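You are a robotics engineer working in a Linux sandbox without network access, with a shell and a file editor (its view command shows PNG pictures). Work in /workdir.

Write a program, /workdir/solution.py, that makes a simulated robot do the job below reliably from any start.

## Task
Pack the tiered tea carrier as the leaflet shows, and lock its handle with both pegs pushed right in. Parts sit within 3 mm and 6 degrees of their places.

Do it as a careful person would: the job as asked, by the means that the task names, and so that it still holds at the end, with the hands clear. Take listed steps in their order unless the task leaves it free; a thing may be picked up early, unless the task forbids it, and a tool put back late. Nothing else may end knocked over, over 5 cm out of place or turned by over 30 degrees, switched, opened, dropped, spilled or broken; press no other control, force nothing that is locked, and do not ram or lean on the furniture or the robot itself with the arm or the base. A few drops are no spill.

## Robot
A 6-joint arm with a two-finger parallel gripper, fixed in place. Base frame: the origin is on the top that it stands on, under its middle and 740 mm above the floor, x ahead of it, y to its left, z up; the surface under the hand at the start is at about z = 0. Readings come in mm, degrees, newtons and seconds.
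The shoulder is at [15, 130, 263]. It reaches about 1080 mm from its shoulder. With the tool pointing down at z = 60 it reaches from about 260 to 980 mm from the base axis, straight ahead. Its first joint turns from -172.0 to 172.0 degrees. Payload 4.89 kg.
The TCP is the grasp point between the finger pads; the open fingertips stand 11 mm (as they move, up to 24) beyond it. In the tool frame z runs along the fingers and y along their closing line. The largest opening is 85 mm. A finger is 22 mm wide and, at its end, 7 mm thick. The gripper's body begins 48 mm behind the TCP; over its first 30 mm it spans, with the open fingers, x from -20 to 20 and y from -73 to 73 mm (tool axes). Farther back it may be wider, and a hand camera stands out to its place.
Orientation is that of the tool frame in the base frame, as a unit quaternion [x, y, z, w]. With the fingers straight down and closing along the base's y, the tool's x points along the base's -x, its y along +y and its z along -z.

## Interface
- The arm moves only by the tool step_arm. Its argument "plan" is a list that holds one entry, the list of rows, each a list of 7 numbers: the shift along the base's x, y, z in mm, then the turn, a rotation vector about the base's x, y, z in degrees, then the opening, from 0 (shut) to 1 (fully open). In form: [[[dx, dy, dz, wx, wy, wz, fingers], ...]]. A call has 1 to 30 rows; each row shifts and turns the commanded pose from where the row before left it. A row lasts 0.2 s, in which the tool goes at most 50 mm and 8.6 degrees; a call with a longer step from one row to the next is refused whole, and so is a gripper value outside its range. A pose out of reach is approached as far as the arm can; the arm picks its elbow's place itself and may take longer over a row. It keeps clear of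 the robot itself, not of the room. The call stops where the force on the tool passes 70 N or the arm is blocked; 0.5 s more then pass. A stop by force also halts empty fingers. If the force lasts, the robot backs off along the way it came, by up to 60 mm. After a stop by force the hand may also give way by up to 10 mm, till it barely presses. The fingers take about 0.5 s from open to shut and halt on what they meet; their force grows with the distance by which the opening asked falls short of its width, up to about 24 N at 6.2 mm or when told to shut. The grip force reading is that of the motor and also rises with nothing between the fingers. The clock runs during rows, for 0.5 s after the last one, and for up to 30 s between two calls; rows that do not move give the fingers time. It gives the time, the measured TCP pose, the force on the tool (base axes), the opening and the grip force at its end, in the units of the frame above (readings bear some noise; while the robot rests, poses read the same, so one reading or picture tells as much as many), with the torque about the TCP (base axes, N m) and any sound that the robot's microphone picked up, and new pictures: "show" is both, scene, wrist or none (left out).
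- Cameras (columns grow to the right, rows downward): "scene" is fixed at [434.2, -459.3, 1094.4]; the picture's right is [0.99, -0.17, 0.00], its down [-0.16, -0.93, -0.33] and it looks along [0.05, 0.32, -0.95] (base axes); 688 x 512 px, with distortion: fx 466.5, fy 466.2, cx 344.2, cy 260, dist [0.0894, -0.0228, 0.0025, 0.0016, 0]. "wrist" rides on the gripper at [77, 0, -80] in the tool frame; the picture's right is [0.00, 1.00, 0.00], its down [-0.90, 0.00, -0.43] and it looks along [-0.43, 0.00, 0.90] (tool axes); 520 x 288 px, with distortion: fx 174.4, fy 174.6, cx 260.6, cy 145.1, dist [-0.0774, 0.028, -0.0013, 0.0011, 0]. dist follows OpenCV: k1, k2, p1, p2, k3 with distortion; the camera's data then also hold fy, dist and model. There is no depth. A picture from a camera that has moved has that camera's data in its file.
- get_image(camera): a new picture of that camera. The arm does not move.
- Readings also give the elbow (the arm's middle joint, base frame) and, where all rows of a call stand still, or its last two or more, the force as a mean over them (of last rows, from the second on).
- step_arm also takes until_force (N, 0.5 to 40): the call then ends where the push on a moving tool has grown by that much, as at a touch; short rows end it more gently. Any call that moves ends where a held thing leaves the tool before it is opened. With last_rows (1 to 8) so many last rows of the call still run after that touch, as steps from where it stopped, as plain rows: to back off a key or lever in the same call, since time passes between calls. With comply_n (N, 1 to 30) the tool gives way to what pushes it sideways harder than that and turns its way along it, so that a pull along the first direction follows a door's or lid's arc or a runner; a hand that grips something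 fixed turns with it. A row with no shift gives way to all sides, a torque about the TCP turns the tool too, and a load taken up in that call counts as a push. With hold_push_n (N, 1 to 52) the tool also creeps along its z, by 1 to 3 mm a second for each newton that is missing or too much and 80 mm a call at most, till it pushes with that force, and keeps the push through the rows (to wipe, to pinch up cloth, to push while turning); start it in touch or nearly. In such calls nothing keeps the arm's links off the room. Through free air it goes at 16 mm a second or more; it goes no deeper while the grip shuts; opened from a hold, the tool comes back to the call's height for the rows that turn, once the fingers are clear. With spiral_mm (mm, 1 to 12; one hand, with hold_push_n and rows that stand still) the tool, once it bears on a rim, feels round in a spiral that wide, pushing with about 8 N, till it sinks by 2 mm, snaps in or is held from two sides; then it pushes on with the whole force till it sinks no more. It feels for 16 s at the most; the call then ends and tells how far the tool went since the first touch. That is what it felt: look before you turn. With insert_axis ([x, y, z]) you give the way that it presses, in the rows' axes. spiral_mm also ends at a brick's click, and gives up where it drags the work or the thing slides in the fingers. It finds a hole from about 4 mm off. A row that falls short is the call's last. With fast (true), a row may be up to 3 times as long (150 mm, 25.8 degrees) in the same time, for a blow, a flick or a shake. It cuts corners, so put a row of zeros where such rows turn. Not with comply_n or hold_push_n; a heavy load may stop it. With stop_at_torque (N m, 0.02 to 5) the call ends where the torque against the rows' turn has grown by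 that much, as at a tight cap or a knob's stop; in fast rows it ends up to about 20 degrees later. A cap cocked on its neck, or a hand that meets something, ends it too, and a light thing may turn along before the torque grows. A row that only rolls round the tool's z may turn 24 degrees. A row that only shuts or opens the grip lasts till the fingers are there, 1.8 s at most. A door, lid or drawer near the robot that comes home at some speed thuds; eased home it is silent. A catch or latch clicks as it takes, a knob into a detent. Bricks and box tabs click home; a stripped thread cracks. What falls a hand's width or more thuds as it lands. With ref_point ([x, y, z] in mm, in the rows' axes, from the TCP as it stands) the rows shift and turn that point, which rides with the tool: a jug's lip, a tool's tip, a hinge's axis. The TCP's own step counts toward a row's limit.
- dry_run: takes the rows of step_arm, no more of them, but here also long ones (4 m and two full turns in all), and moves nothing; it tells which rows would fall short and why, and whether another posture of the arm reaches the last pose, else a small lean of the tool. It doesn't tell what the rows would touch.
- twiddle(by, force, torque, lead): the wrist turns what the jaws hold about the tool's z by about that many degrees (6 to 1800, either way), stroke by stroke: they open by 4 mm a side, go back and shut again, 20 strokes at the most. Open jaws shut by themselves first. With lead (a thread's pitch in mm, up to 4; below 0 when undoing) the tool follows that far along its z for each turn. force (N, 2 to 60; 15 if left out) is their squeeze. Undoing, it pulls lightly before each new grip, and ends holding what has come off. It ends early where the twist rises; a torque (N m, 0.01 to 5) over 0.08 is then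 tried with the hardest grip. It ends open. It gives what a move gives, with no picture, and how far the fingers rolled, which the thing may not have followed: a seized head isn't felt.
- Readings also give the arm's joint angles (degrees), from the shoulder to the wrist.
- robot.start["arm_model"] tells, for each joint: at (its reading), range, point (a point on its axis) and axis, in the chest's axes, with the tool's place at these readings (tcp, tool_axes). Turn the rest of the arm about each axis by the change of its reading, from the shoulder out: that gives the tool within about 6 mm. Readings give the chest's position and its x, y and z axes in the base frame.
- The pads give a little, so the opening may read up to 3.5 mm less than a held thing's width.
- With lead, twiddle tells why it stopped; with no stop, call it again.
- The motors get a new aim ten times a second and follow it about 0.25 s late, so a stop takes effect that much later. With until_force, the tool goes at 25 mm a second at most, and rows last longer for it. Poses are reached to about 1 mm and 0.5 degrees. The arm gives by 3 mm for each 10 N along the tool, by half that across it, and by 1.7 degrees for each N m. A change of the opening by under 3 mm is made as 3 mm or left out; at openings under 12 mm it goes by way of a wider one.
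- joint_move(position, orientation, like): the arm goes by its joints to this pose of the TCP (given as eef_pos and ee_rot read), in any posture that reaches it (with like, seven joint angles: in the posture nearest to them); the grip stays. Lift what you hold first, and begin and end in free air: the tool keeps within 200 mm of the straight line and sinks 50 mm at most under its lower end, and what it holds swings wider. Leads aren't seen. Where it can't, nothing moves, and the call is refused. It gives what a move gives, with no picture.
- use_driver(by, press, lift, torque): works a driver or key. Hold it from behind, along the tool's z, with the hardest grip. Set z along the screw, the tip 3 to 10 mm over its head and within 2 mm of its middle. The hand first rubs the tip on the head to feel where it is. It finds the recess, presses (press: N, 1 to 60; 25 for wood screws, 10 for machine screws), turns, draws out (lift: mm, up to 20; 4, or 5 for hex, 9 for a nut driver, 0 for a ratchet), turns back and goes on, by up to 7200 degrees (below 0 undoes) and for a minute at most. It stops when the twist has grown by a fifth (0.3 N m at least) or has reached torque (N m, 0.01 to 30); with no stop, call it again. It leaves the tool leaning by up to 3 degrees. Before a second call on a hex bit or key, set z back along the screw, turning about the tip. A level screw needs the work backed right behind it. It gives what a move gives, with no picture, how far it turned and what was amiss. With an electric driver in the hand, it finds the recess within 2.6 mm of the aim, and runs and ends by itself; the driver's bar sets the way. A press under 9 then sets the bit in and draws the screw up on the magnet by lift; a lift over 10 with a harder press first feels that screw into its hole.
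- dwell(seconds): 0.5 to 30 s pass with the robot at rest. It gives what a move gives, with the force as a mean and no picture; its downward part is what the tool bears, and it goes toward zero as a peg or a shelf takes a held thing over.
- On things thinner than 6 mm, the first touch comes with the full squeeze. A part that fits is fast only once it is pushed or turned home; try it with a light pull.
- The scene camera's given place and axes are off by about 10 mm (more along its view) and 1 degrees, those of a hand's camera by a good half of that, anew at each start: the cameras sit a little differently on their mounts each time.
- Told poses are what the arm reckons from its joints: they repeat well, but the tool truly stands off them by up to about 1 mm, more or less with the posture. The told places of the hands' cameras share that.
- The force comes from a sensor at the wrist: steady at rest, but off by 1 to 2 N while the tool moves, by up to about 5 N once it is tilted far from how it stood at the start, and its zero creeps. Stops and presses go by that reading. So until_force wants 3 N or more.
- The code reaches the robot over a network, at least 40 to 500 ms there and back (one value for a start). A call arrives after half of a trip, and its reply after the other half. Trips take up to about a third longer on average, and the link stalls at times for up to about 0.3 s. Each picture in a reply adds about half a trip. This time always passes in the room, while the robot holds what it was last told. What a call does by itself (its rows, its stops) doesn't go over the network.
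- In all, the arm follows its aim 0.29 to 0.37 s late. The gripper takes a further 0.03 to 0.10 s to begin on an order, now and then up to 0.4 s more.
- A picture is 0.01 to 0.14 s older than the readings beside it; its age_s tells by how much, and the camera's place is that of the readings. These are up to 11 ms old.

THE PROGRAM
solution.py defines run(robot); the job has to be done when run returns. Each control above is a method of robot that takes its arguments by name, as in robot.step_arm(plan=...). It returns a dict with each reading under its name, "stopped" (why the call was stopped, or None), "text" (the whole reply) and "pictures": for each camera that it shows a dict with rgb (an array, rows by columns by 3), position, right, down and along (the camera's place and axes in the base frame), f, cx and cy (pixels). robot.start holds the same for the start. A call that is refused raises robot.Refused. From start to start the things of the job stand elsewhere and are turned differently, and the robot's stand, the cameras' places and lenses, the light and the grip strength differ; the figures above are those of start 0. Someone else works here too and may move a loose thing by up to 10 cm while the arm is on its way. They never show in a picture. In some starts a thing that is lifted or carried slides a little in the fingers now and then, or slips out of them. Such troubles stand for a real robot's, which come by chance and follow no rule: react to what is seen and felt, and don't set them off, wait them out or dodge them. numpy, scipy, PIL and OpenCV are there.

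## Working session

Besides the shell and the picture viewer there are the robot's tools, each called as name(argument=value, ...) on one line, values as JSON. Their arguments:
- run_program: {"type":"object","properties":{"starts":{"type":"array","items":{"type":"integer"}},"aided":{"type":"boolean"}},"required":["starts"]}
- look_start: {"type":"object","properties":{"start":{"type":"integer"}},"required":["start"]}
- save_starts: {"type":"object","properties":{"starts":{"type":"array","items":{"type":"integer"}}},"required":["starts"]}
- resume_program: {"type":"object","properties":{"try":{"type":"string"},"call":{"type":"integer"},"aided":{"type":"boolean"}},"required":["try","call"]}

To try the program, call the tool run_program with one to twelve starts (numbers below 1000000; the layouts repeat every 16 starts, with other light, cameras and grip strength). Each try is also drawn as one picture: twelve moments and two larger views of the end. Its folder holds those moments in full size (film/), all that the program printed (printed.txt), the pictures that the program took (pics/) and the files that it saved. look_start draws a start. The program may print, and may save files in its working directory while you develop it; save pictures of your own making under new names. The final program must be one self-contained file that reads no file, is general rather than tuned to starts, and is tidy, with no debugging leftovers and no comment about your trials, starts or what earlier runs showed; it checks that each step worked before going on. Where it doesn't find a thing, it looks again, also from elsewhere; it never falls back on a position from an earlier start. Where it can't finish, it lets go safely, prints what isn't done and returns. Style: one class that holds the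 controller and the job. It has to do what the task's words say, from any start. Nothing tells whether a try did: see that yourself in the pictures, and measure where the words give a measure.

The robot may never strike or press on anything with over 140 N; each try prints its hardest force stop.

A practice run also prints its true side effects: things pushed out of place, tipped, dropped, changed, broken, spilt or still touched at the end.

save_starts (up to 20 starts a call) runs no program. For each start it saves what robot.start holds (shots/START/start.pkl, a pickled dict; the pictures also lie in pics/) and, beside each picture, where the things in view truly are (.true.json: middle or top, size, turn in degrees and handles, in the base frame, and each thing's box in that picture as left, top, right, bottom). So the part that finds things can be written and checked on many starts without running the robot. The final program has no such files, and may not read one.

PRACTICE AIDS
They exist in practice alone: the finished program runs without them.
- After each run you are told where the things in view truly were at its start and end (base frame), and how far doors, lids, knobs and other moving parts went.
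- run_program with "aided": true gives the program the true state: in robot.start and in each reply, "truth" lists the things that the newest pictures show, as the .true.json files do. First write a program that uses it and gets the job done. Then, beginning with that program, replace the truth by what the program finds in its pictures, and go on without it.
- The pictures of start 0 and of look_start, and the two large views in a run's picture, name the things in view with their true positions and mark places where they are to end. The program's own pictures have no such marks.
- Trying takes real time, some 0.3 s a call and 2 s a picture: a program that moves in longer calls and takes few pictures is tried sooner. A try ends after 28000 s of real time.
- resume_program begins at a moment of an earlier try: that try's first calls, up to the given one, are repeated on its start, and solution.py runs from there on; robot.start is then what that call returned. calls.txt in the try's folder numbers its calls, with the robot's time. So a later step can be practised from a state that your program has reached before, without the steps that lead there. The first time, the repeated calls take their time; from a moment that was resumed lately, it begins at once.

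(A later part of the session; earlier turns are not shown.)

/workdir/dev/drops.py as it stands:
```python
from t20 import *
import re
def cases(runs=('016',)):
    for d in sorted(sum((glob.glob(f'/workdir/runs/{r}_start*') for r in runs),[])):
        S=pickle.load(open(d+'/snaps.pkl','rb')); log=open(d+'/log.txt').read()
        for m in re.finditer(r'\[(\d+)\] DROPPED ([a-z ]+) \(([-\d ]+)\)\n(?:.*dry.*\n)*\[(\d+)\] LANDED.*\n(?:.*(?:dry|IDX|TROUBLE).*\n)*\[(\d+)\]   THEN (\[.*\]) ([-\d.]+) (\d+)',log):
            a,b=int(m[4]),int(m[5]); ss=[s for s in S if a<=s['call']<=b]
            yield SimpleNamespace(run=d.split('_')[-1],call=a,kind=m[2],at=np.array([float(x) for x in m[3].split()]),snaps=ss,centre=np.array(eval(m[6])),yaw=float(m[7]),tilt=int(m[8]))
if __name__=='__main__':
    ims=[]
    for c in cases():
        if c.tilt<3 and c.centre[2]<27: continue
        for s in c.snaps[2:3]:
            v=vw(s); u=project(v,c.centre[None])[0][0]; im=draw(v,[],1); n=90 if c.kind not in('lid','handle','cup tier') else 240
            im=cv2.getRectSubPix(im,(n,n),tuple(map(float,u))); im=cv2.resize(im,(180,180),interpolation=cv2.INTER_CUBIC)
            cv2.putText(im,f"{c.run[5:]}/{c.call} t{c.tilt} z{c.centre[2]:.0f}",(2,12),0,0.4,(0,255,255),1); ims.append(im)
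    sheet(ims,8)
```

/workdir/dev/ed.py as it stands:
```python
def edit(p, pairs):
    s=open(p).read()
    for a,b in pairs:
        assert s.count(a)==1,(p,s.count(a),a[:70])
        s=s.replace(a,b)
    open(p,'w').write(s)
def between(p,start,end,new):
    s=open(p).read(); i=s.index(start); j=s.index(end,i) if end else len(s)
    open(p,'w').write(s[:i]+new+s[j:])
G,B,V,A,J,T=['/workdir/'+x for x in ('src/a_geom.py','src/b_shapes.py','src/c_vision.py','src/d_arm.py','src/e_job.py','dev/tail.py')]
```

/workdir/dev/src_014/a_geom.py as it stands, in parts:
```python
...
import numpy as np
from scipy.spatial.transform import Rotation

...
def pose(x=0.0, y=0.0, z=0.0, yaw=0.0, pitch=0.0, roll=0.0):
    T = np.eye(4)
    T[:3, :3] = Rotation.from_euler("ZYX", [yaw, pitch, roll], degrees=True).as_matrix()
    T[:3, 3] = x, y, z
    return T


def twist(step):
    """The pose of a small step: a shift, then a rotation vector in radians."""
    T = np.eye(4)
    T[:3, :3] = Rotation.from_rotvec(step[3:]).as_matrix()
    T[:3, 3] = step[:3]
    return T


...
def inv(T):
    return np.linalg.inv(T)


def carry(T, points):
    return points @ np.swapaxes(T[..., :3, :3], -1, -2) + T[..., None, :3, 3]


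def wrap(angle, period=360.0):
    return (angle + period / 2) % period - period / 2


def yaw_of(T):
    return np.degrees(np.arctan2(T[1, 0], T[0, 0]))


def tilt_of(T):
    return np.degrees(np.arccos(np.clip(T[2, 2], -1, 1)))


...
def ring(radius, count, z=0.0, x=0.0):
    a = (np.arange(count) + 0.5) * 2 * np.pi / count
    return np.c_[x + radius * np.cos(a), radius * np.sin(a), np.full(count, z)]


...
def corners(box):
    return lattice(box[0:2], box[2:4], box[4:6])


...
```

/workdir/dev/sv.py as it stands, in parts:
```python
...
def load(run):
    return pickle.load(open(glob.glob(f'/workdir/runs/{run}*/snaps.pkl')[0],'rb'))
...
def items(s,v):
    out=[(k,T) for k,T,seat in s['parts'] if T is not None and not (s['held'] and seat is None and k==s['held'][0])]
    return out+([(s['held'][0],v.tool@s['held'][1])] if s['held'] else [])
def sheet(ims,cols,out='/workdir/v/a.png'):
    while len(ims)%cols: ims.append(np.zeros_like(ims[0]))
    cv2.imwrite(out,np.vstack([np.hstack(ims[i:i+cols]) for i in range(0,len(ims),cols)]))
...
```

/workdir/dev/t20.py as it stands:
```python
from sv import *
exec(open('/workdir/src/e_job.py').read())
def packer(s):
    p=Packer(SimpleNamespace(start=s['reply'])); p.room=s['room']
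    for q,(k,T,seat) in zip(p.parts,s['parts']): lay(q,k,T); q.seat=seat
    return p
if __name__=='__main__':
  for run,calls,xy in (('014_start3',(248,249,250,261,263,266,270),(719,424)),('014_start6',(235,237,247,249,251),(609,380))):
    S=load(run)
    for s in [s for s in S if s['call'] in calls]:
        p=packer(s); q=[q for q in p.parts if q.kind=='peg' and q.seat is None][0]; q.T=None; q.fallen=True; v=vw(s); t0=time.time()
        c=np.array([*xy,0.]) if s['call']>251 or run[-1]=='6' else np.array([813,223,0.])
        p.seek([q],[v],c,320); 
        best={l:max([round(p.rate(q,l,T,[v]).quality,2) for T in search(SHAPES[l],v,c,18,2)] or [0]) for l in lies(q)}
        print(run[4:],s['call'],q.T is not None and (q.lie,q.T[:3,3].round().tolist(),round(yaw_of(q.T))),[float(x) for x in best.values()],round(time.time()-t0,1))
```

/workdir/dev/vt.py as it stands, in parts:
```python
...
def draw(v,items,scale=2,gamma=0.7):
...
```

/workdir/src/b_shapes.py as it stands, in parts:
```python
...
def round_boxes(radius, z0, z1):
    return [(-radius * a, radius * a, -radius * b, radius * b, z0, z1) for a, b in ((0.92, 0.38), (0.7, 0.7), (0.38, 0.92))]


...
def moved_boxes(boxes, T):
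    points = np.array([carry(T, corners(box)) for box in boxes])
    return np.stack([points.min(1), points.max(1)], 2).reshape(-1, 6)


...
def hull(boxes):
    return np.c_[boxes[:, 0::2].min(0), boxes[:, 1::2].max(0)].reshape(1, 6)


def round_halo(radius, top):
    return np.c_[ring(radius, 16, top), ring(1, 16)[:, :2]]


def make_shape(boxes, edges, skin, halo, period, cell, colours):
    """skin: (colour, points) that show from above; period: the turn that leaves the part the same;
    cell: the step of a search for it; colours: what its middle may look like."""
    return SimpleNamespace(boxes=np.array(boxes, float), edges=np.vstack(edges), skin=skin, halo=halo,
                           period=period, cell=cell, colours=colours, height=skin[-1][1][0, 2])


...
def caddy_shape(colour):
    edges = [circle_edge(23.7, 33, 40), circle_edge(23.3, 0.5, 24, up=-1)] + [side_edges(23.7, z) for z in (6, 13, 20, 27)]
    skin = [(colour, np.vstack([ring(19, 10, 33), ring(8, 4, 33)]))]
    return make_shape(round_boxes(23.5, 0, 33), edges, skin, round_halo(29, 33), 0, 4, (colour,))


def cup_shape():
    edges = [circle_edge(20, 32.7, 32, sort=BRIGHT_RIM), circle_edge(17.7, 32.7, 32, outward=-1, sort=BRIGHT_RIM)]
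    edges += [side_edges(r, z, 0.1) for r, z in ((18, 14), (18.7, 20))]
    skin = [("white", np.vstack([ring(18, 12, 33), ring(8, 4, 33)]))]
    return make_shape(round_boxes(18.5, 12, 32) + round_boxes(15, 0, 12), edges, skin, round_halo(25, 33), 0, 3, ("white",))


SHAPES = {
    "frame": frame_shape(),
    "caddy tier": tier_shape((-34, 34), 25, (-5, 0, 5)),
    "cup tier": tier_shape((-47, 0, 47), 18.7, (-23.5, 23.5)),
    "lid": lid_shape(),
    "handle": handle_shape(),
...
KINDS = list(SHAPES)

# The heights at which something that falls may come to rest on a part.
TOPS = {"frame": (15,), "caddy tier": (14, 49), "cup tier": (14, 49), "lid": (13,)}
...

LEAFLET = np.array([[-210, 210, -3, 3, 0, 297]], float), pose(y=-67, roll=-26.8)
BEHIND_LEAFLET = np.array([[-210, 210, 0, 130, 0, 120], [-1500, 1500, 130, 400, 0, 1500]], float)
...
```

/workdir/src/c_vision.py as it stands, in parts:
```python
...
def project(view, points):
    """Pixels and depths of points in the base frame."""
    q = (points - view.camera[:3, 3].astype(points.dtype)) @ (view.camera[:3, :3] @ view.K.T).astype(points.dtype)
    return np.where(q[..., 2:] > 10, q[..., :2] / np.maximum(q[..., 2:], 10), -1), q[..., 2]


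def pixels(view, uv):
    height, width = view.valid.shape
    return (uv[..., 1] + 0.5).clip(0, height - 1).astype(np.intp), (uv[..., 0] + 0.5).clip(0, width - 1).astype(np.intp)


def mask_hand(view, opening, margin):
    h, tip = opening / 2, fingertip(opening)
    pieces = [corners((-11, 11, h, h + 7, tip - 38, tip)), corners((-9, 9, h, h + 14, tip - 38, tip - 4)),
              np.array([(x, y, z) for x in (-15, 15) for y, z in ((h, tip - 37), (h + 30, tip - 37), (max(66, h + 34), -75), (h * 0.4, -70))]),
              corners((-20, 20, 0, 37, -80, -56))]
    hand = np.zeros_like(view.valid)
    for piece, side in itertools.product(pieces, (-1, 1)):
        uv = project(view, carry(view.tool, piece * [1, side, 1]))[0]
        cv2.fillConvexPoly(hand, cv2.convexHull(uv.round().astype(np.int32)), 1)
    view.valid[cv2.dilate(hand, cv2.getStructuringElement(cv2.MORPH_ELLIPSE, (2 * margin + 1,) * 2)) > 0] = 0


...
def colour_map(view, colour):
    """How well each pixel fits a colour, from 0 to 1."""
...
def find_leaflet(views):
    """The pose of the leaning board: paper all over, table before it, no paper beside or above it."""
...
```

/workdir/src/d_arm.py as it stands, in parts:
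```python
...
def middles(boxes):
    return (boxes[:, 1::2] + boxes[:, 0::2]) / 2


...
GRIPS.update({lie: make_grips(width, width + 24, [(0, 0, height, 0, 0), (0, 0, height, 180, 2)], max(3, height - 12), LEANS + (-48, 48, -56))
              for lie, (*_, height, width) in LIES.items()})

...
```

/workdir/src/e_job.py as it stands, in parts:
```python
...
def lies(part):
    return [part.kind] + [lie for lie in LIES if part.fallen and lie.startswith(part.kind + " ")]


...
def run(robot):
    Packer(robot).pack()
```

View /workdir/v/a.png

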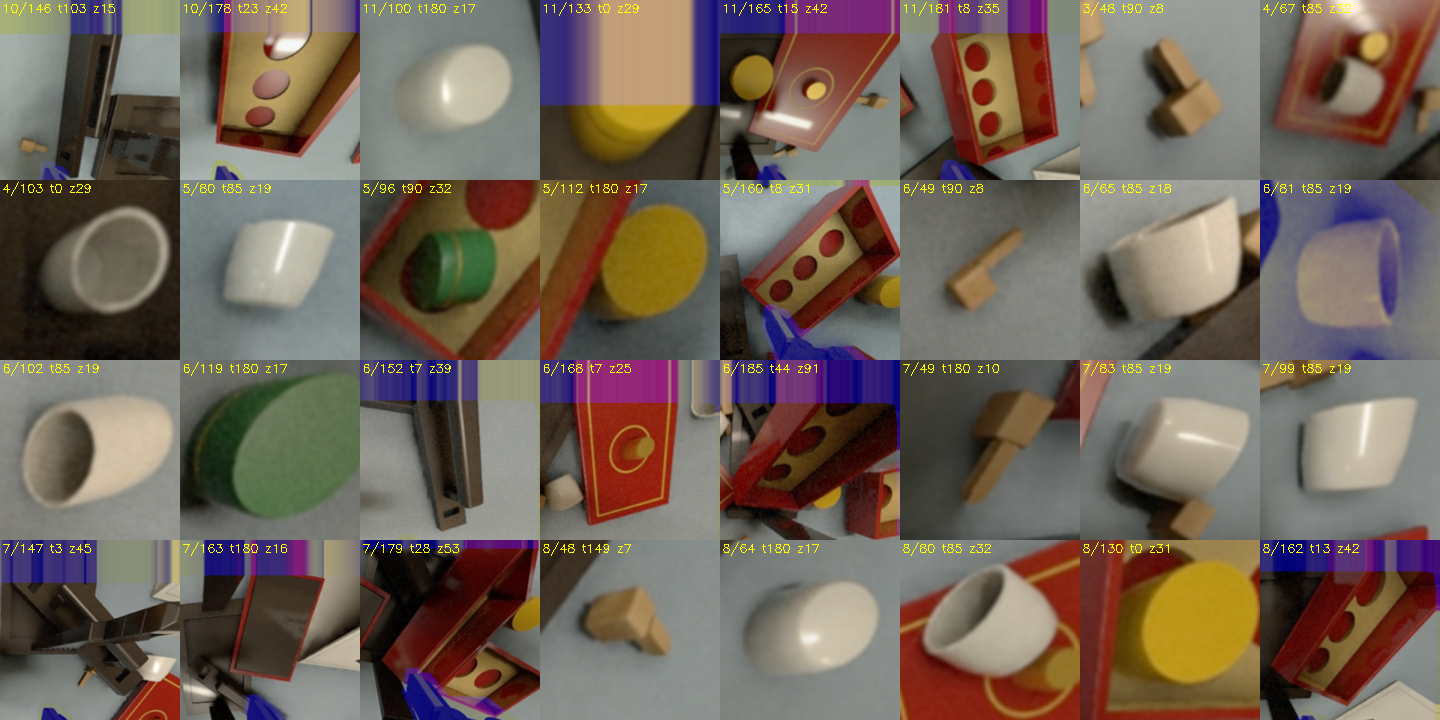

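```bash
cd /workdir/dev; export OMP_NUM_THREADS=1 OPENBLAS_NUM_THREADS=1; python3 - <<'E'
exec(open('/workdir/dev/ed.py').read())
edit(B,[('''def make_shape(boxes, edges, skin, halo, period, cell, colours):
    """skin: (colour, points) that show from above; period: the turn that leaves the part the same;
    cell: the step of a search for it; colours: what its middle may look like."""
    return SimpleNamespace(boxes=np.array(boxes, float), edges=np.vstack(edges), skin=skin, halo=halo,
                           period=period, cell=cell, colours=colours, height=skin[-1][1][0, 2])
''','''def make_shape(boxes, edges, skin, halo, period, cell, colours, profile=()):
    """skin: (colour, points) that show from above; period: the turn that leaves the part the same; cell: the step of
    a search for it; colours: what its middle may look like; profile: the radii and heights of a turned part."""
    lumps = [np.vstack([ring(radius, 20, z) for radius, z in profile])] if profile else [corners(box) for box in boxes]
    return SimpleNamespace(boxes=np.array(boxes, float), lumps=np.array(lumps), edges=np.vstack(edges), skin=skin, halo=halo,
                           period=period, cell=cell, colours=colours, height=skin[-1][1][0, 2])
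'''),
("round_halo(29, 33), 0, 4, (colour,))","round_halo(29, 33), 0, 4, (colour,), ((23.5, 0), (23.7, 33)))"),
('''    return make_shape(round_boxes(18.5, 12, 32) + round_boxes(15, 0, 12), edges, skin, round_halo(25, 33), 0, 3, ("white",))''',
'''    boxes, profile = round_boxes(18.5, 12, 32) + round_boxes(15, 0, 12), ((14, 0), (16.5, 6), (18, 14), (20, 33))
    return make_shape(boxes, edges, skin, round_halo(25, 33), 0, 3, ("white",), profile)'''),
])
between(B,"# The heights at which something","LEAFLET = ",'''# How a small part may lie after a fall. Each lie comes from an earlier one by a turn about z and a tip backwards about y.
# Then follow the height of the part's middle in both, and the width along y and the period in the new one.
LIES = {
    "peg on end": ("peg", 0, 90, 10, 9, 16, 360),
    "peg upside down": ("peg on end", 0, 90, 9, 10, 16, 360),
    "peg on its left side": ("peg on end", 90, 90, 9, 8, 20, 360),
    "peg on its right side": ("peg on end", -90, 90, 9, 8, 20, 360),
    "cup on its side": ("cup", 0, 85, 20, 18.7, 39, 360),
    "cup upside down": ("cup on its side", 0, 95, 18.7, 13, 39, 0),
    "green caddy on its side": ("green caddy", 0, 90, 16.5, 23.7, 47.5, 360),
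    "green caddy upside down": ("green caddy on its side", 0, 90, 23.7, 16.5, 47.5, 0),
    "yellow caddy on its side": ("yellow caddy", 0, 90, 16.5, 23.7, 47.5, 360),
    "yellow caddy upside down": ("yellow caddy on its side", 0, 90, 23.7, 16.5, 47.5, 0),
}


def tip_over(lie):
    """The pose that the frame of the earlier lie has in this one."""
    _, turn, tip, before, after, *_ = LIES[lie]
    return pose(z=after, pitch=-tip) @ pose(z=-before, yaw=turn)


def own_frame(lie):
    """The pose that a part's own frame has in the frame of one of its lies."""
    return tip_over(lie) @ own_frame(LIES[lie][0]) if lie in LIES else np.eye(4)


def lying_shape(lie):
    shape = SHAPES[next(kind for kind in KINDS if lie.startswith(kind + " "))]
    T = own_frame(lie)
    return SimpleNamespace(boxes=moved_boxes(shape.boxes, T), lumps=carry(T, shape.lumps), period=LIES[lie][6], colours=shape.colours)


SHAPES.update({lie: lying_shape(lie) for lie in LIES})

''')
edit(A,[("for lie, (*_, height, width) in LIES.items()","for lie, (*_, height, width, _) in LIES.items()")])
edit(G,[("from scipy.spatial","from scipy.ndimage import uniform_filter\nfrom scipy.optimize import minimize\nfrom scipy.spatial")])
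s=open(V).read()
s+='''

# ---------------------------------------------------------------- a part that has fallen

def silhouette(view, lumps):
    """The pixels that convex lumps, given by their corners in the base frame, take up."""
    image = np.zeros_like(view.valid)
    for uv, depth in zip(*project(view, lumps)):
        if depth.min() > 10:
            cv2.fillConvexPoly(image, cv2.convexHull((16 * uv).astype(np.int32)), 1, shift=4)
    return image


def own_pixels(shape, view, ignored):
    """A picture that holds only how well its pixels fit a part's colours. The ignored lumps don't count."""
    valid = view.valid.copy()
    for lumps in ignored:
        valid[cv2.dilate(silhouette(view, lumps), np.ones((3, 3), np.uint8)) > 0] = 0
    own = np.maximum.reduce([colour_map(view, colour) for colour in shape.colours]) * valid
    return SimpleNamespace(K=view.K, camera=view.camera, valid=valid, own=own.astype(np.float32))


def span(shape):
    """A part's middle and the radius of the ball round it that holds the part."""
    points = shape.lumps.reshape(-1, 3)
    middle = middles(hull(shape.boxes))[0]
    return middle, np.linalg.norm(points - middle, axis=1).max()


def locate(shape, masks, place, radius):
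    """The spot above a place where all pictures agree best on a lump of the part's colour and size."""
    size = span(shape)[1]
    cell = size / 5
    steps, heights = np.arange(-radius - size, radius + size, cell), np.arange(0, 200, cell)
    grid = (np.stack(np.meshgrid(steps, steps, heights), -1) + [*place[:2], 0]).astype(np.float32)
    at = [(mask, pixels(mask, project(mask, grid)[0])) for mask in masks]
    solid = np.min([np.where(mask.valid[p], mask.own[p], 0.7) for mask, p in at], axis=0) * np.max([mask.own[p] for mask, p in at], axis=0)
    score = uniform_filter(solid, 5) - uniform_filter(solid, (13, 13, 5))
    return grid.reshape(-1, 3)[score.argmax()].astype(float)


def close_up(mask, point, radius):
    """The piece of a picture round a point, at a set size."""
    uv, depth = project(mask, point[None])
    zoom = 64 * max(depth[0], 10) / (mask.K[0, 0] * radius)
    A = np.c_[zoom * np.eye(2), 64 - zoom * uv[0]]
    own, valid = (cv2.warpAffine(image, A, (128, 128)) for image in (mask.own, mask.valid))
    return SimpleNamespace(K=np.r_[A, [[0, 0, 1]]] @ mask.K, camera=mask.camera, valid=valid, own=own * valid)


def overlap(shape, T, masks):
    """How well a part's silhouette agrees with the patch of its colour, from 0 to 1."""
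    both, either = 0, 100
    for mask in masks:
        inside = silhouette(mask, carry(T, shape.lumps))
        around = cv2.dilate(inside, np.ones((15, 15), np.uint8)) - inside
        both += cv2.mean(mask.own, inside)[0] * cv2.countNonZero(inside)
        either += cv2.countNonZero(inside * mask.valid) + cv2.mean(mask.own, around)[0] * cv2.countNonZero(around)
    return both / either


def fit_silhouette(shape, T, masks):
    """Refine a rough pose in all six ways. A level pose is preferred, and none may reach into the table."""
    middle, size = span(shape)
    scale = np.r_[np.full(3, size / 6), np.full(3, 0.15)] * [1, 1, 1, 1, 1, bool(shape.period)]

    def moved(step):
        return T @ pose(*middle) @ twist(step * scale) @ pose(*-middle)

    def cost(step):
        S = moved(step)
        return 0.002 * tilt_of(S) - 0.02 * min(carry(S, shape.lumps)[..., 2].min(), 0) - overlap(shape, S, masks)

    step = np.zeros(6)
    for _ in range(2):
        best = minimize(cost, step, method="Nelder-Mead", options={"initial_simplex": step + np.eye(7, 6) - 0.2, "maxfev": 150})
        step = best.x
    return moved(step), -best.fun


def band(views, T):
    """How clearly a line runs round a caddy where its lid ends."""
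    changes = [0]
    for view in views:
        outward = ring(1, 36) @ T[:3, :3].T
        sight = view.camera[:3, 3] - carry(T, ring(23.7, 36, 23))
        facing = (outward * sight).sum(1) > 0.3 * np.linalg.norm(sight, axis=1)
        uv = np.float32([project(view, carry(T, ring(23.7, 36, z)))[0] for z in np.arange(16, 31)])
        tone = cv2.remap(view.tone, uv[..., 0], uv[..., 1], cv2.INTER_LINEAR)[:, facing]
        changes.append((2 * tone[3:-3] - tone[:-6] - tone[6:])[..., 0].sum(1))
    return np.max(sum(changes)) / 50


def find_lie(lies, views, ignored, place, radius):
    """How a part lies near a place that several pictures show from different sides: its lie, its pose and a rating."""
    shape = SHAPES[lies[0]]
    masks = [own_pixels(shape, view, ignored) for view in views]
    spot = locate(shape, masks, place, radius)
    masks = [close_up(mask, spot, 2 * span(shape)[1]) for mask in masks]
    fits = []
    for lie in lies:
        shape = SHAPES[lie]
        middle = span(shape)[0]
        starts = [pose(*spot[:2], max(spot[2] - middle[2], 0), yaw) @ pose(*-middle[:2]) for yaw in range(0, shape.period or 1, 15)]
        start = max(starts, key=lambda T: overlap(shape, T, masks))
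        for T in [start] + [start @ pose(*2 * middle[:2], 0, 180)] * (shape.period == 360):
            T, rating = fit_silhouette(shape, T, masks)
            fits.append((lie, T, rating + (band(views, T @ own_frame(lie)) / 10 if lies[0].endswith("caddy") else 0)))
    return sorted(fits, key=lambda fit: -fit[2])
'''
open(V,'w').write(s)
E
cat > t22.py <<'E'
from drops import *
import sys
sel=sys.argv[1].split(','); show=len(sys.argv)>2; ims=[]
for c in cases():
    if not any(c.kind.endswith(k) for k in sel): continue
    s=c.snaps[-1]; V=[vw(x) for x in c.snaps[1:]]
    parts=[(k,T) for k,T,_ in s['parts'] if T is not None and not (k==c.kind and np.linalg.norm(T[:2,3]-c.centre[:2])<14)]
    # parts dropped earlier have rough poses only
    ign=[carry(T,SHAPES[k].lumps) for k,T in parts if SHAPES[k].colours[0]==SHAPES[c.kind].colours[0]]+[carry(T,np.array([corners(b[0])])) for b,T,_ in s['room'][:1]]
    t0=time.time(); L=[c.kind]+[l for l in LIES if l.startswith(c.kind+' ')]
    F=find_lie(L,V,ign,c.centre+[12,-9,0],30); lie,T,r=F[0]; O=T@own_frame(lie); m=carry(O,span(SHAPES[c.kind])[0][None])[0]
    nxt=next((f for f in F if f[0]!=lie or abs(wrap(yaw_of(f[1])-yaw_of(T)))>60),None)
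    ok=abs(tilt_of(O)-c.tilt)<12 and np.linalg.norm(m-c.centre)<5
    if not ok or r<0.78 or '-v' in sys.argv: print('ok ' if ok else 'BAD',c.run[5:],c.call,c.kind,c.tilt,int(c.centre[2]),'|',lie[len(c.kind):],round(tilt_of(O)),(m-c.centre).round().astype(int).tolist(),f'{r:.2f}',nxt and f'{nxt[0][len(c.kind):]} {nxt[2]:.2f}',f'{time.time()-t0:.1f}s')
    if not ok or r<0.78:
        for v in V:
            k=close_up(own_pixels(SHAPES[c.kind],v,ign),c.centre,2*span(SHAPES[c.kind])[1]); A=(k.K@inv(v.K))[:2]
            im=cv2.warpAffine(draw(v,[],1),A,(128,128)); mk=np.dstack([k.own*255]*3).astype(np.uint8); mk[k.valid==0]=(90,0,0)
            for q in (im,mk): cv2.drawContours(q,cv2.findContours(silhouette(k,carry(T,SHAPES[lie].lumps)),0,1)[0],-1,(0,0,255))
            cv2.putText(im,f"{c.run[5:]}/{c.call}",(2,12),0,0.4,(0,255,255),1); ims+=[im,mk]
if ims: sheet(ims,12)
E
python3 t22.py peg -v
```

```text
ok  10 32 peg 0 10 |  0 [0, 0, 0] 0.81  on its right side 0.71 1.1s
ok  10 48 peg 0 10 |  3 [0, 0, 1] 0.82  on its right side 0.72 1.1s
BAD 11 32 peg 0 10 |  2 [-35, 15, 85] 0.42  on end 0.39 1.1s
ok  11 48 peg 0 10 |  0 [0, 0, 1] 0.80  on its left side 0.70 1.2s
ok  3 32 peg 0 10 |  1 [0, 0, 0] 0.83  on its right side 0.73 1.0s
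ok  3 48 peg 90 8 |  on its left side 89 [0, -1, 0] 0.76  0.69 1.0s
BAD 4 33 peg 0 10 |  on its left side 87 [-45, -46, 97] 0.32  upside down 0.31 1.0s
ok  4 49 peg 0 10 |  2 [1, 0, 1] 0.76  on its right side 0.67 1.0s
ok  5 31 peg 0 10 |  1 [0, 0, 1] 0.72  on its right side 0.65 1.0s
ok  5 47 peg 0 10 |  1 [0, -1, 0] 0.81  on its left side 0.72 1.0s
ok  6 32 peg 0 10 |  1 [0, 0, 1] 0.69  on its left side 0.64 1.2s
ok  6 49 peg 90 8 |  on its right side 90 [1, 0, 2] 0.78  0.75 1.1s
ok  7 32 peg 0 10 |  0 [0, -1, 1] 0.73  on its right side 0.65 1.1s
BAD 7 49 peg 180 10 |  upside down 177 [62, 46, 65] 0.59  on end 0.59 1.1s
ok  8 32 peg 0 10 |  1 [-1, 0, 0] 0.78  on its right side 0.70 1.3s
ok  8 48 peg 149 7 |  upside down 150 [0, -2, 1] 0.75  0.74 1.1s
```

View /workdir/v/a.png

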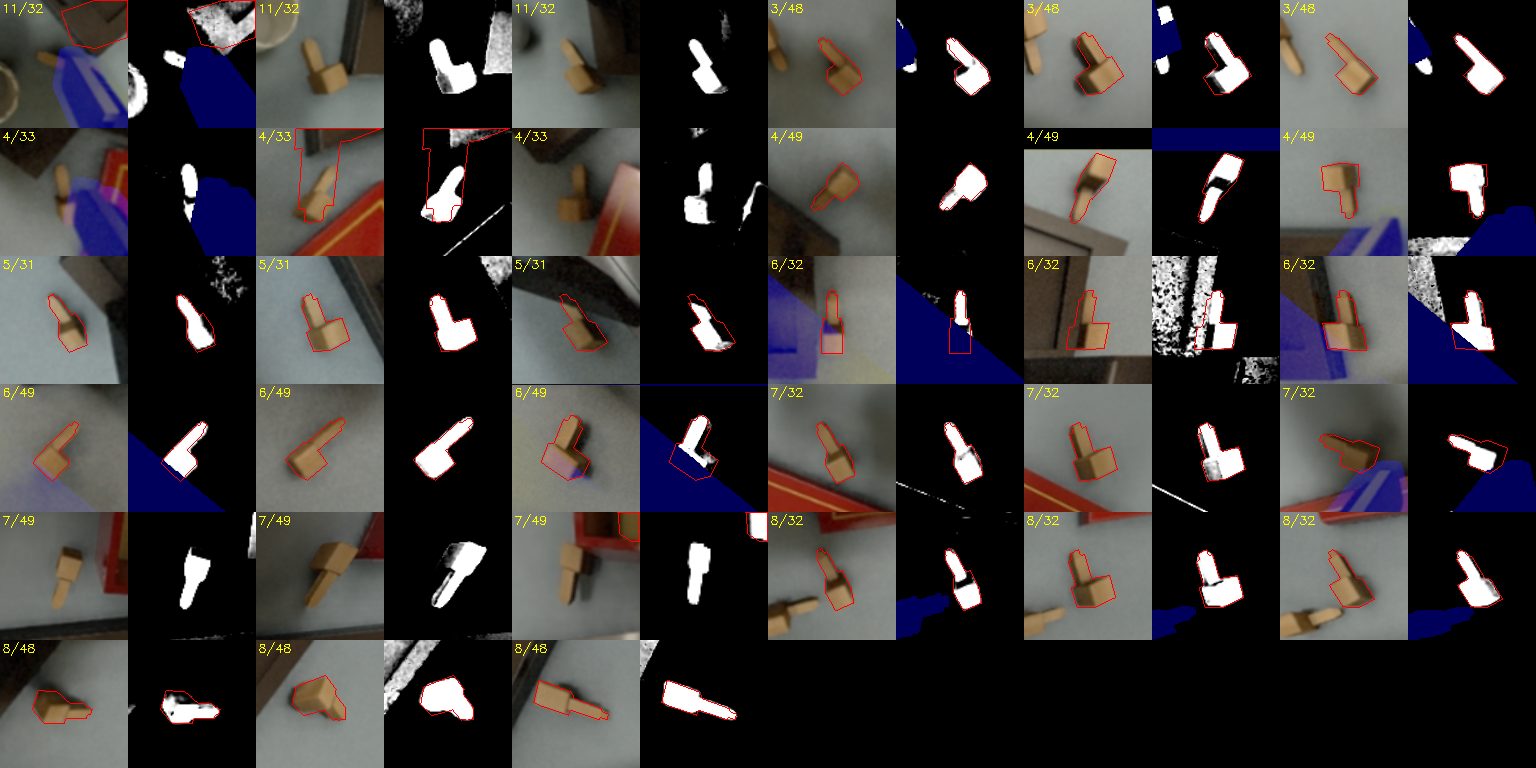

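```bash
cd /workdir/dev; export OMP_NUM_THREADS=1 OPENBLAS_NUM_THREADS=1; cat > t23.py <<'E'
from drops import *
col={'peg':(0,0,255),'frame':(160,160,160),'cup':(255,255,255),'yellow caddy':(0,255,255),'green caddy':(0,255,0),'caddy tier':(255,0,255),'table':(255,160,0),'lid':(255,0,0)}
ims=[]; rng=np.random.default_rng(0)
for run in ('016_start3','016_start4','016_start6','016_start7','016_start8','016_start10','014_start13','014_start14'):
    S=load(run); a=np.zeros((360,360,3),np.uint8); b=a.copy()
    P=S[10]['parts']; V=[vw(dict(s,mount=S[10]['mount'],table=S[10]['table'])) for s in S[6:11]]
    pts=[]
    for v in V:
        sil=[(k,silhouette(v,carry(T,SHAPES[k].lumps))) for k,T,_ in P if T is not None]; tot=sum(m for _,m in sil)
        for k,m in sil+[('table',((tot==0)&(colour_map(v,'table')>.5)).astype(np.uint8))]:
            if k not in col: continue
            m=cv2.erode(m*(tot<=1)*v.valid,np.ones((3,3),np.uint8))>0
            rgb=v.rgb[m]; t=np.log(rgb+2); t=np.c_[t[:,0]-t[:,1],t[:,2]-t[:,1],t.mean(1)]-v.table
            pts+=[(k,x) for x in t[rng.permutation(len(t))[:150]]]
    for i in rng.permutation(len(pts)):
        k,x=pts[i]; cv2.circle(a,(int(120+x[0]*200),int(40-x[1]*160)),0,col[k]); cv2.circle(b,(int(40+(x[0]-x[1])*130),int(60-x[2]*80)),0,col[k])
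    for x in (0,.25,.5): a[::6,int(120+x*200)]=90
    for x in (0,-.5,-1): a[int(40-x*160),::6]=90
    for x in (0,.5,1): b[::6,int(40+x*130)]=90
    for x in (0,-1,-2): b[int(60-x*80),::6]=90
    cv2.putText(a,run,(4,350),0,0.5,(0,255,255),1); ims+=[a,b]
sheet(ims,4)
E
python3 t23.py
```

```text
(no output)
```

View /workdir/v/a.png

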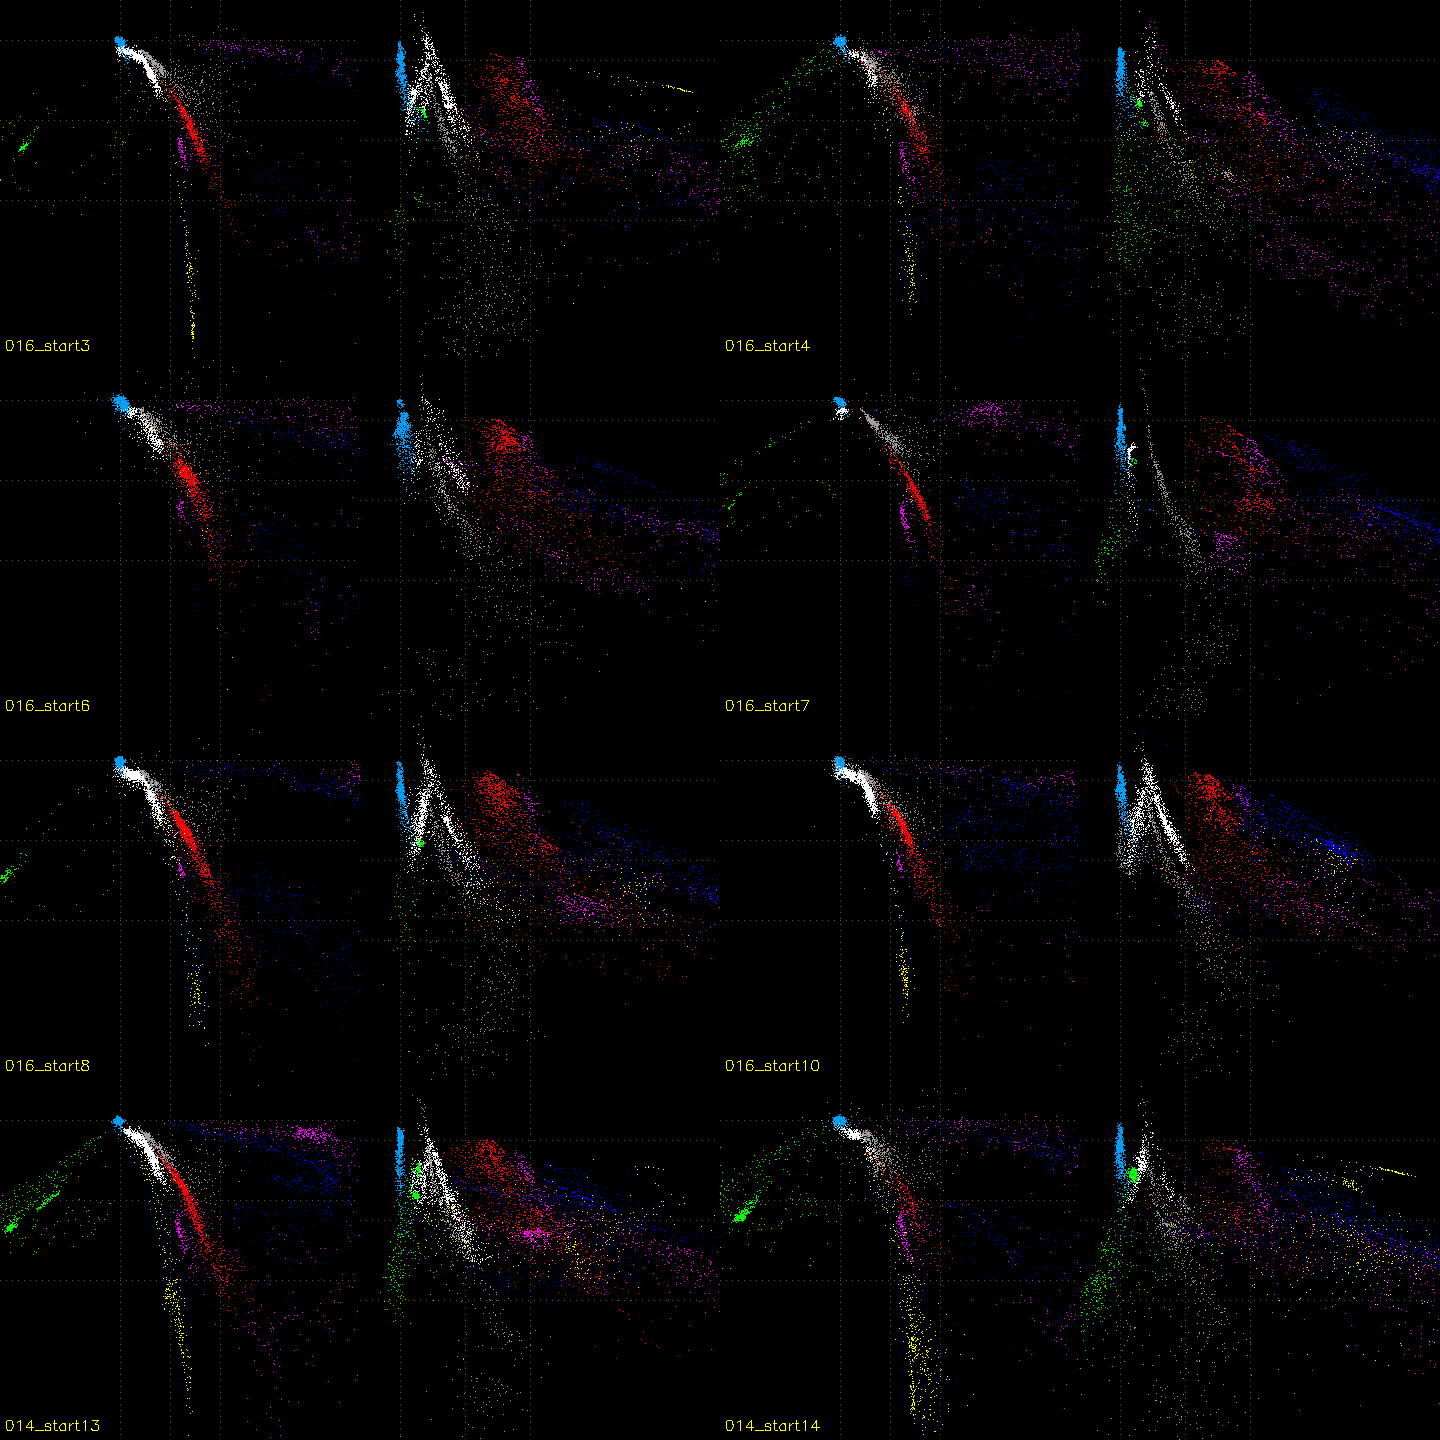

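```bash
cd /workdir/dev; export OMP_NUM_THREADS=1 OPENBLAS_NUM_THREADS=1; python3 t22.py cup,caddy
```

```text
ok  10 64 cup 0 17 |  0 [0, 0, 0] 0.75  on its side 0.73 0.4s
ok  10 80 cup 0 17 |  1 [-1, 0, 2] 0.69  upside down 0.66 0.5s
ok  10 96 cup 0 17 |  2 [0, 0, 3] 0.60  on its side 0.57 0.4s
BAD 10 130 yellow caddy 0 17 |  upside down 179 [0, 0, 0] 0.85  0.85 0.4s
ok  11 65 cup 0 17 |  0 [0, 1, 1] 0.70  on its side 0.65 0.4s
BAD 11 81 cup 0 17 |  0 [-45, -20, 1] 0.79  on its side 0.75 0.4s
BAD 11 133 yellow caddy 0 29 |  on its side 90 [0, -2, 6] 0.80  on its side 0.80 0.4s
ok  3 82 cup 0 17 |  0 [0, 1, 1] 0.56  upside down 0.55 0.4s
BAD 4 67 cup 85 32 |  on its side 93 [-1, -2, 5] 0.78  0.75 0.4s
ok  5 96 green caddy 90 32 |  on its side 90 [0, -1, 4] 0.67  on its side 0.67 0.5s
BAD 5 112 yellow caddy 180 17 |  0 [0, 0, 0] 0.81  upside down 0.80 0.4s
BAD 6 65 cup 85 18 |  on its side 89 [15, 21, 32] 0.64  on its side 0.63 0.5s
BAD 6 81 cup 85 19 |  1 [1, -2, -2] 0.81  upside down 0.81 0.5s
BAD 6 136 yellow caddy 0 17 |  on its side 84 [0, -2, 9] 0.79  on its side 0.79 0.4s
ok  8 130 yellow caddy 0 31 |  1 [0, -1, 1] 0.68  upside down 0.68 0.4s
```

View /workdir/v/a.png

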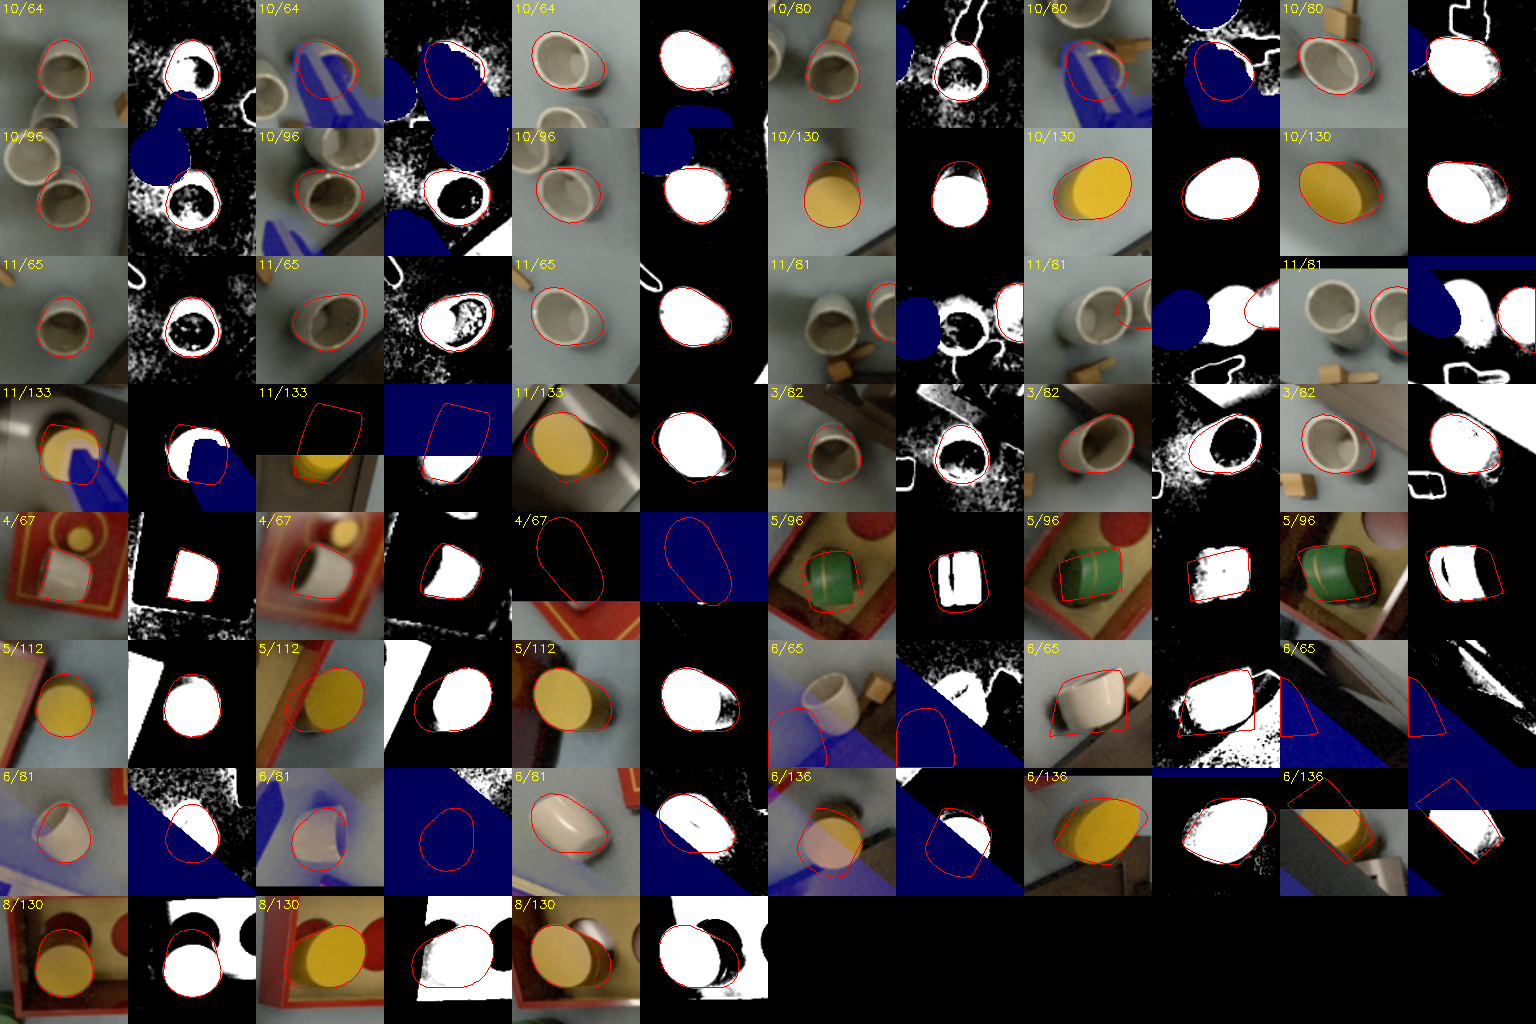

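```bash
cd /workdir/dev; export OMP_NUM_THREADS=1 OPENBLAS_NUM_THREADS=1; python3 - <<'E'
from drops import *
for d in sorted(glob.glob('/workdir/runs/01[456]_start*')):
    S=pickle.load(open(d+'/snaps.pkl','rb')); t=next((t for s in S for t in s['reply'].get('truth',[]) if 'leaflet' in t['name']),None)
    r=S[12]['room']; print(d[14:],r and (r[1][1][:2,3].round().tolist(),round(yaw_of(r[1][1]))),t and (t['centre'],t['yaw']))
S=load('016_start6'); ims=[]
for s in [s for s in S if 81<=s['call']<=88][:4]:
    v=vw(s); im=draw(v,[],1.2); b,T,_=s['room'][0]; m=cv2.resize(silhouette(v,carry(T,corners(b[0])[None])),im.shape[1::-1]); cv2.drawContours(im,cv2.findContours(m,0,1)[0],-1,(0,0,255)); ims.append(im)
sheet(ims,2)
E
```

```text
014_start10 ([752.0, 576.0], 0) ([749.0, 611.0, 133.0], 1.0)
014_start11 ([640.0, 612.0], -4) ([647.0, 637.0, 133.0], -1.0)
014_start13 ([244.0, -536.0], -178) ([257.0, -561.0, 133.0], 180.0)
014_start14 ([920.0, -64.0], -43) ([930.0, -56.0, 133.0], -42.0)
014_start15 ([616.0, 564.0], -3) ([616.0, 593.0, 133.0], -3.0)
014_start17 ([720.0, 596.0], 4) ([716.0, 623.0, 133.0], 4.0)
014_start3 [] ([772.0, 635.0, 133.0], -2.0)
014_start4 ([904.0, -36.0], -45) ([919.0, -14.0, 133.0], -45.0)
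014_start5 [] ([986.0, -196.0, 133.0], -50.0)
014_start6 ([812.0, 604.0], -6) ([805.0, 637.0, 133.0], -5.0)
014_start7 ([560.0, -736.0], -87) ([606.0, -716.0, 133.0], -83.0)
014_start8 ([640.0, 616.0], -3) ([629.0, 627.0, 133.0], -3.0)
015_start0 ([828.0, 36.0], -50) ([850.0, 45.0, 133.0], -49.0)
015_start1 ([712.0, 592.0], 4) ([716.0, 623.0, 133.0], 4.0)
015_start12 ([824.0, -8.0], -49) ([851.0, 7.0, 133.0], -48.0)
015_start16 ([832.0, 36.0], -50) ([850.0, 45.0, 133.0], -49.0)
015_start2 ([892.0, -24.0], -46) ([909.0, -5.0, 133.0], -45.0)
015_start9 ([936.0, -128.0], -43) ([950.0, -112.0, 133.0], -43.0)
016_start10 ([752.0, 576.0], 1) ([749.0, 611.0, 133.0], 1.0)
016_start11 ([636.0, 616.0], -4) ([647.0, 637.0, 133.0], -1.0)
016_start3 [] ([772.0, 635.0, 133.0], -2.0)
016_start4 ([908.0, -40.0], -45) ([919.0, -14.0, 133.0], -45.0)
016_start5 [] ([986.0, -196.0, 133.0], -50.0)
016_start6 ([812.0, 604.0], -6) ([805.0, 637.0, 133.0], -5.0)
016_start7 ([560.0, -736.0], -87) ([606.0, -716.0, 133.0], -83.0)
016_start8 ([640.0, 616.0], -3) ([629.0, 627.0, 133.0], -3.0)
```

View /workdir/v/a.png

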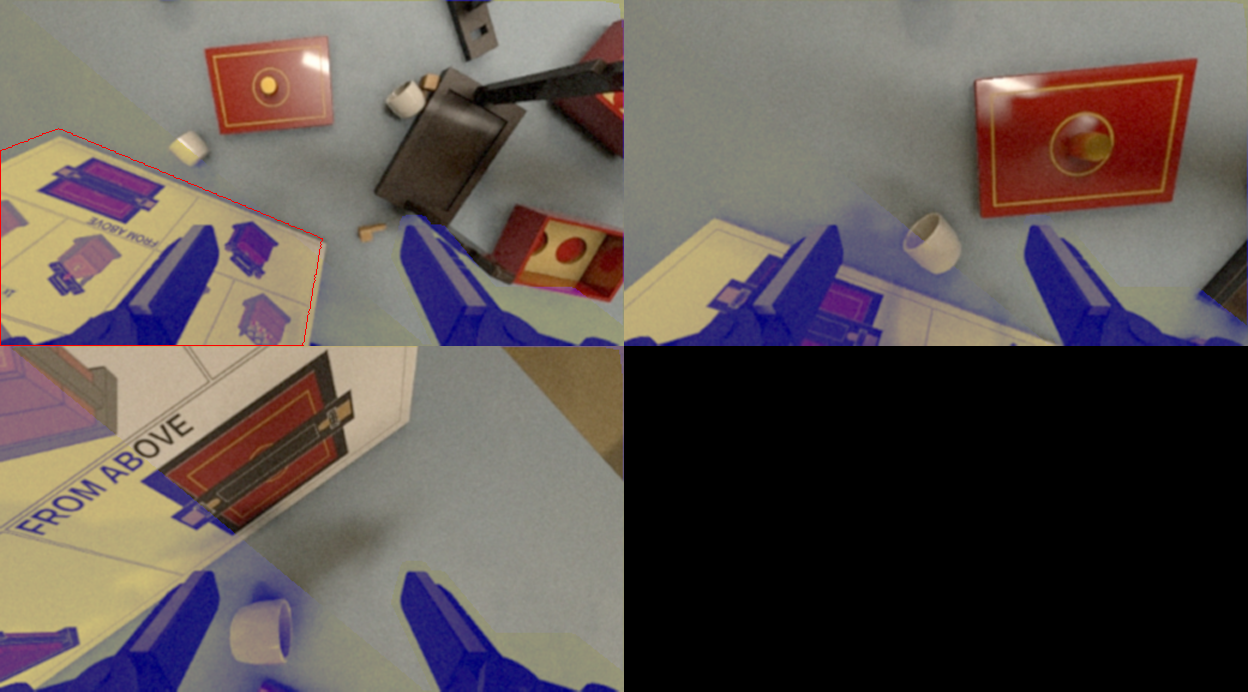

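```bash
cd /workdir/dev; export OMP_NUM_THREADS=1 OPENBLAS_NUM_THREADS=1; python3 - <<'E'
exec(open('/workdir/dev/ed.py').read())
edit(V,[('''              corners((-20, 20, 0, 37, -80, -56))]''','''              corners((-20, 20, 0, 37, -72, -56))]'''),
('''    return np.where(q[..., 2:] > 10, q[..., :2] / np.maximum(q[..., 2:], 10), -1), q[..., 2]''','''    return np.where(q[..., 2:] > 10, q[..., :2] / np.maximum(q[..., 2:], 10), -1), q[..., 2]''')])
E
python3 - <<'E'
from drops import *
for d in sorted(glob.glob('/workdir/runs/014_start*')):
    S=pickle.load(open(d+'/snaps.pkl','rb')); s=S[12]
    C=inv(s['mount']); pts=np.array([(20,37,-80),(20,0,-80),(20,37,-72),(15,70,-75),(15,10,-70)],float)
    print(d[14:],carry(C,pts)[:,2].round(),round(vw(s).valid.mean(),2))
ims=[]
for run in ('016_start3','016_start5'):
    S=load(run); V=[vw(dict(s,mount=S[10]['mount'],table=S[10]['table'])) for s in S[:6]]; print(find_leaflet(V))
    for v in V:
        im=draw(v,[],0.7); im[...,1]=np.maximum(im[...,1],cv2.resize(colour_map(v,'paper'),im.shape[1::-1])*255); ims.append(im)
sheet(ims,4)
E
```

```text
014_start10 [32. 32. 39. 39. 43.] 0.82
014_start11 [32. 32. 40. 39. 43.] 0.82
014_start13 [31. 30. 38. 37. 42.] 0.81
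014_start14 [23. 23. 30. 30. 34.] 0.82
014_start15 [26. 26. 34. 34. 37.] 0.85
014_start17 [22. 22. 30. 29. 34.] 0.84
014_start3 [31. 31. 38. 38. 42.] 0.8
014_start4 [24. 24. 32. 31. 35.] 0.78
014_start5 [36. 37. 44. 43. 48.] 0.78
014_start6 [ 6.  6. 14. 13. 18.] 0.83
014_start7 [24. 24. 31. 31. 35.] 0.77
014_start8 [20. 20. 27. 27. 31.] 0.86
None
None
```

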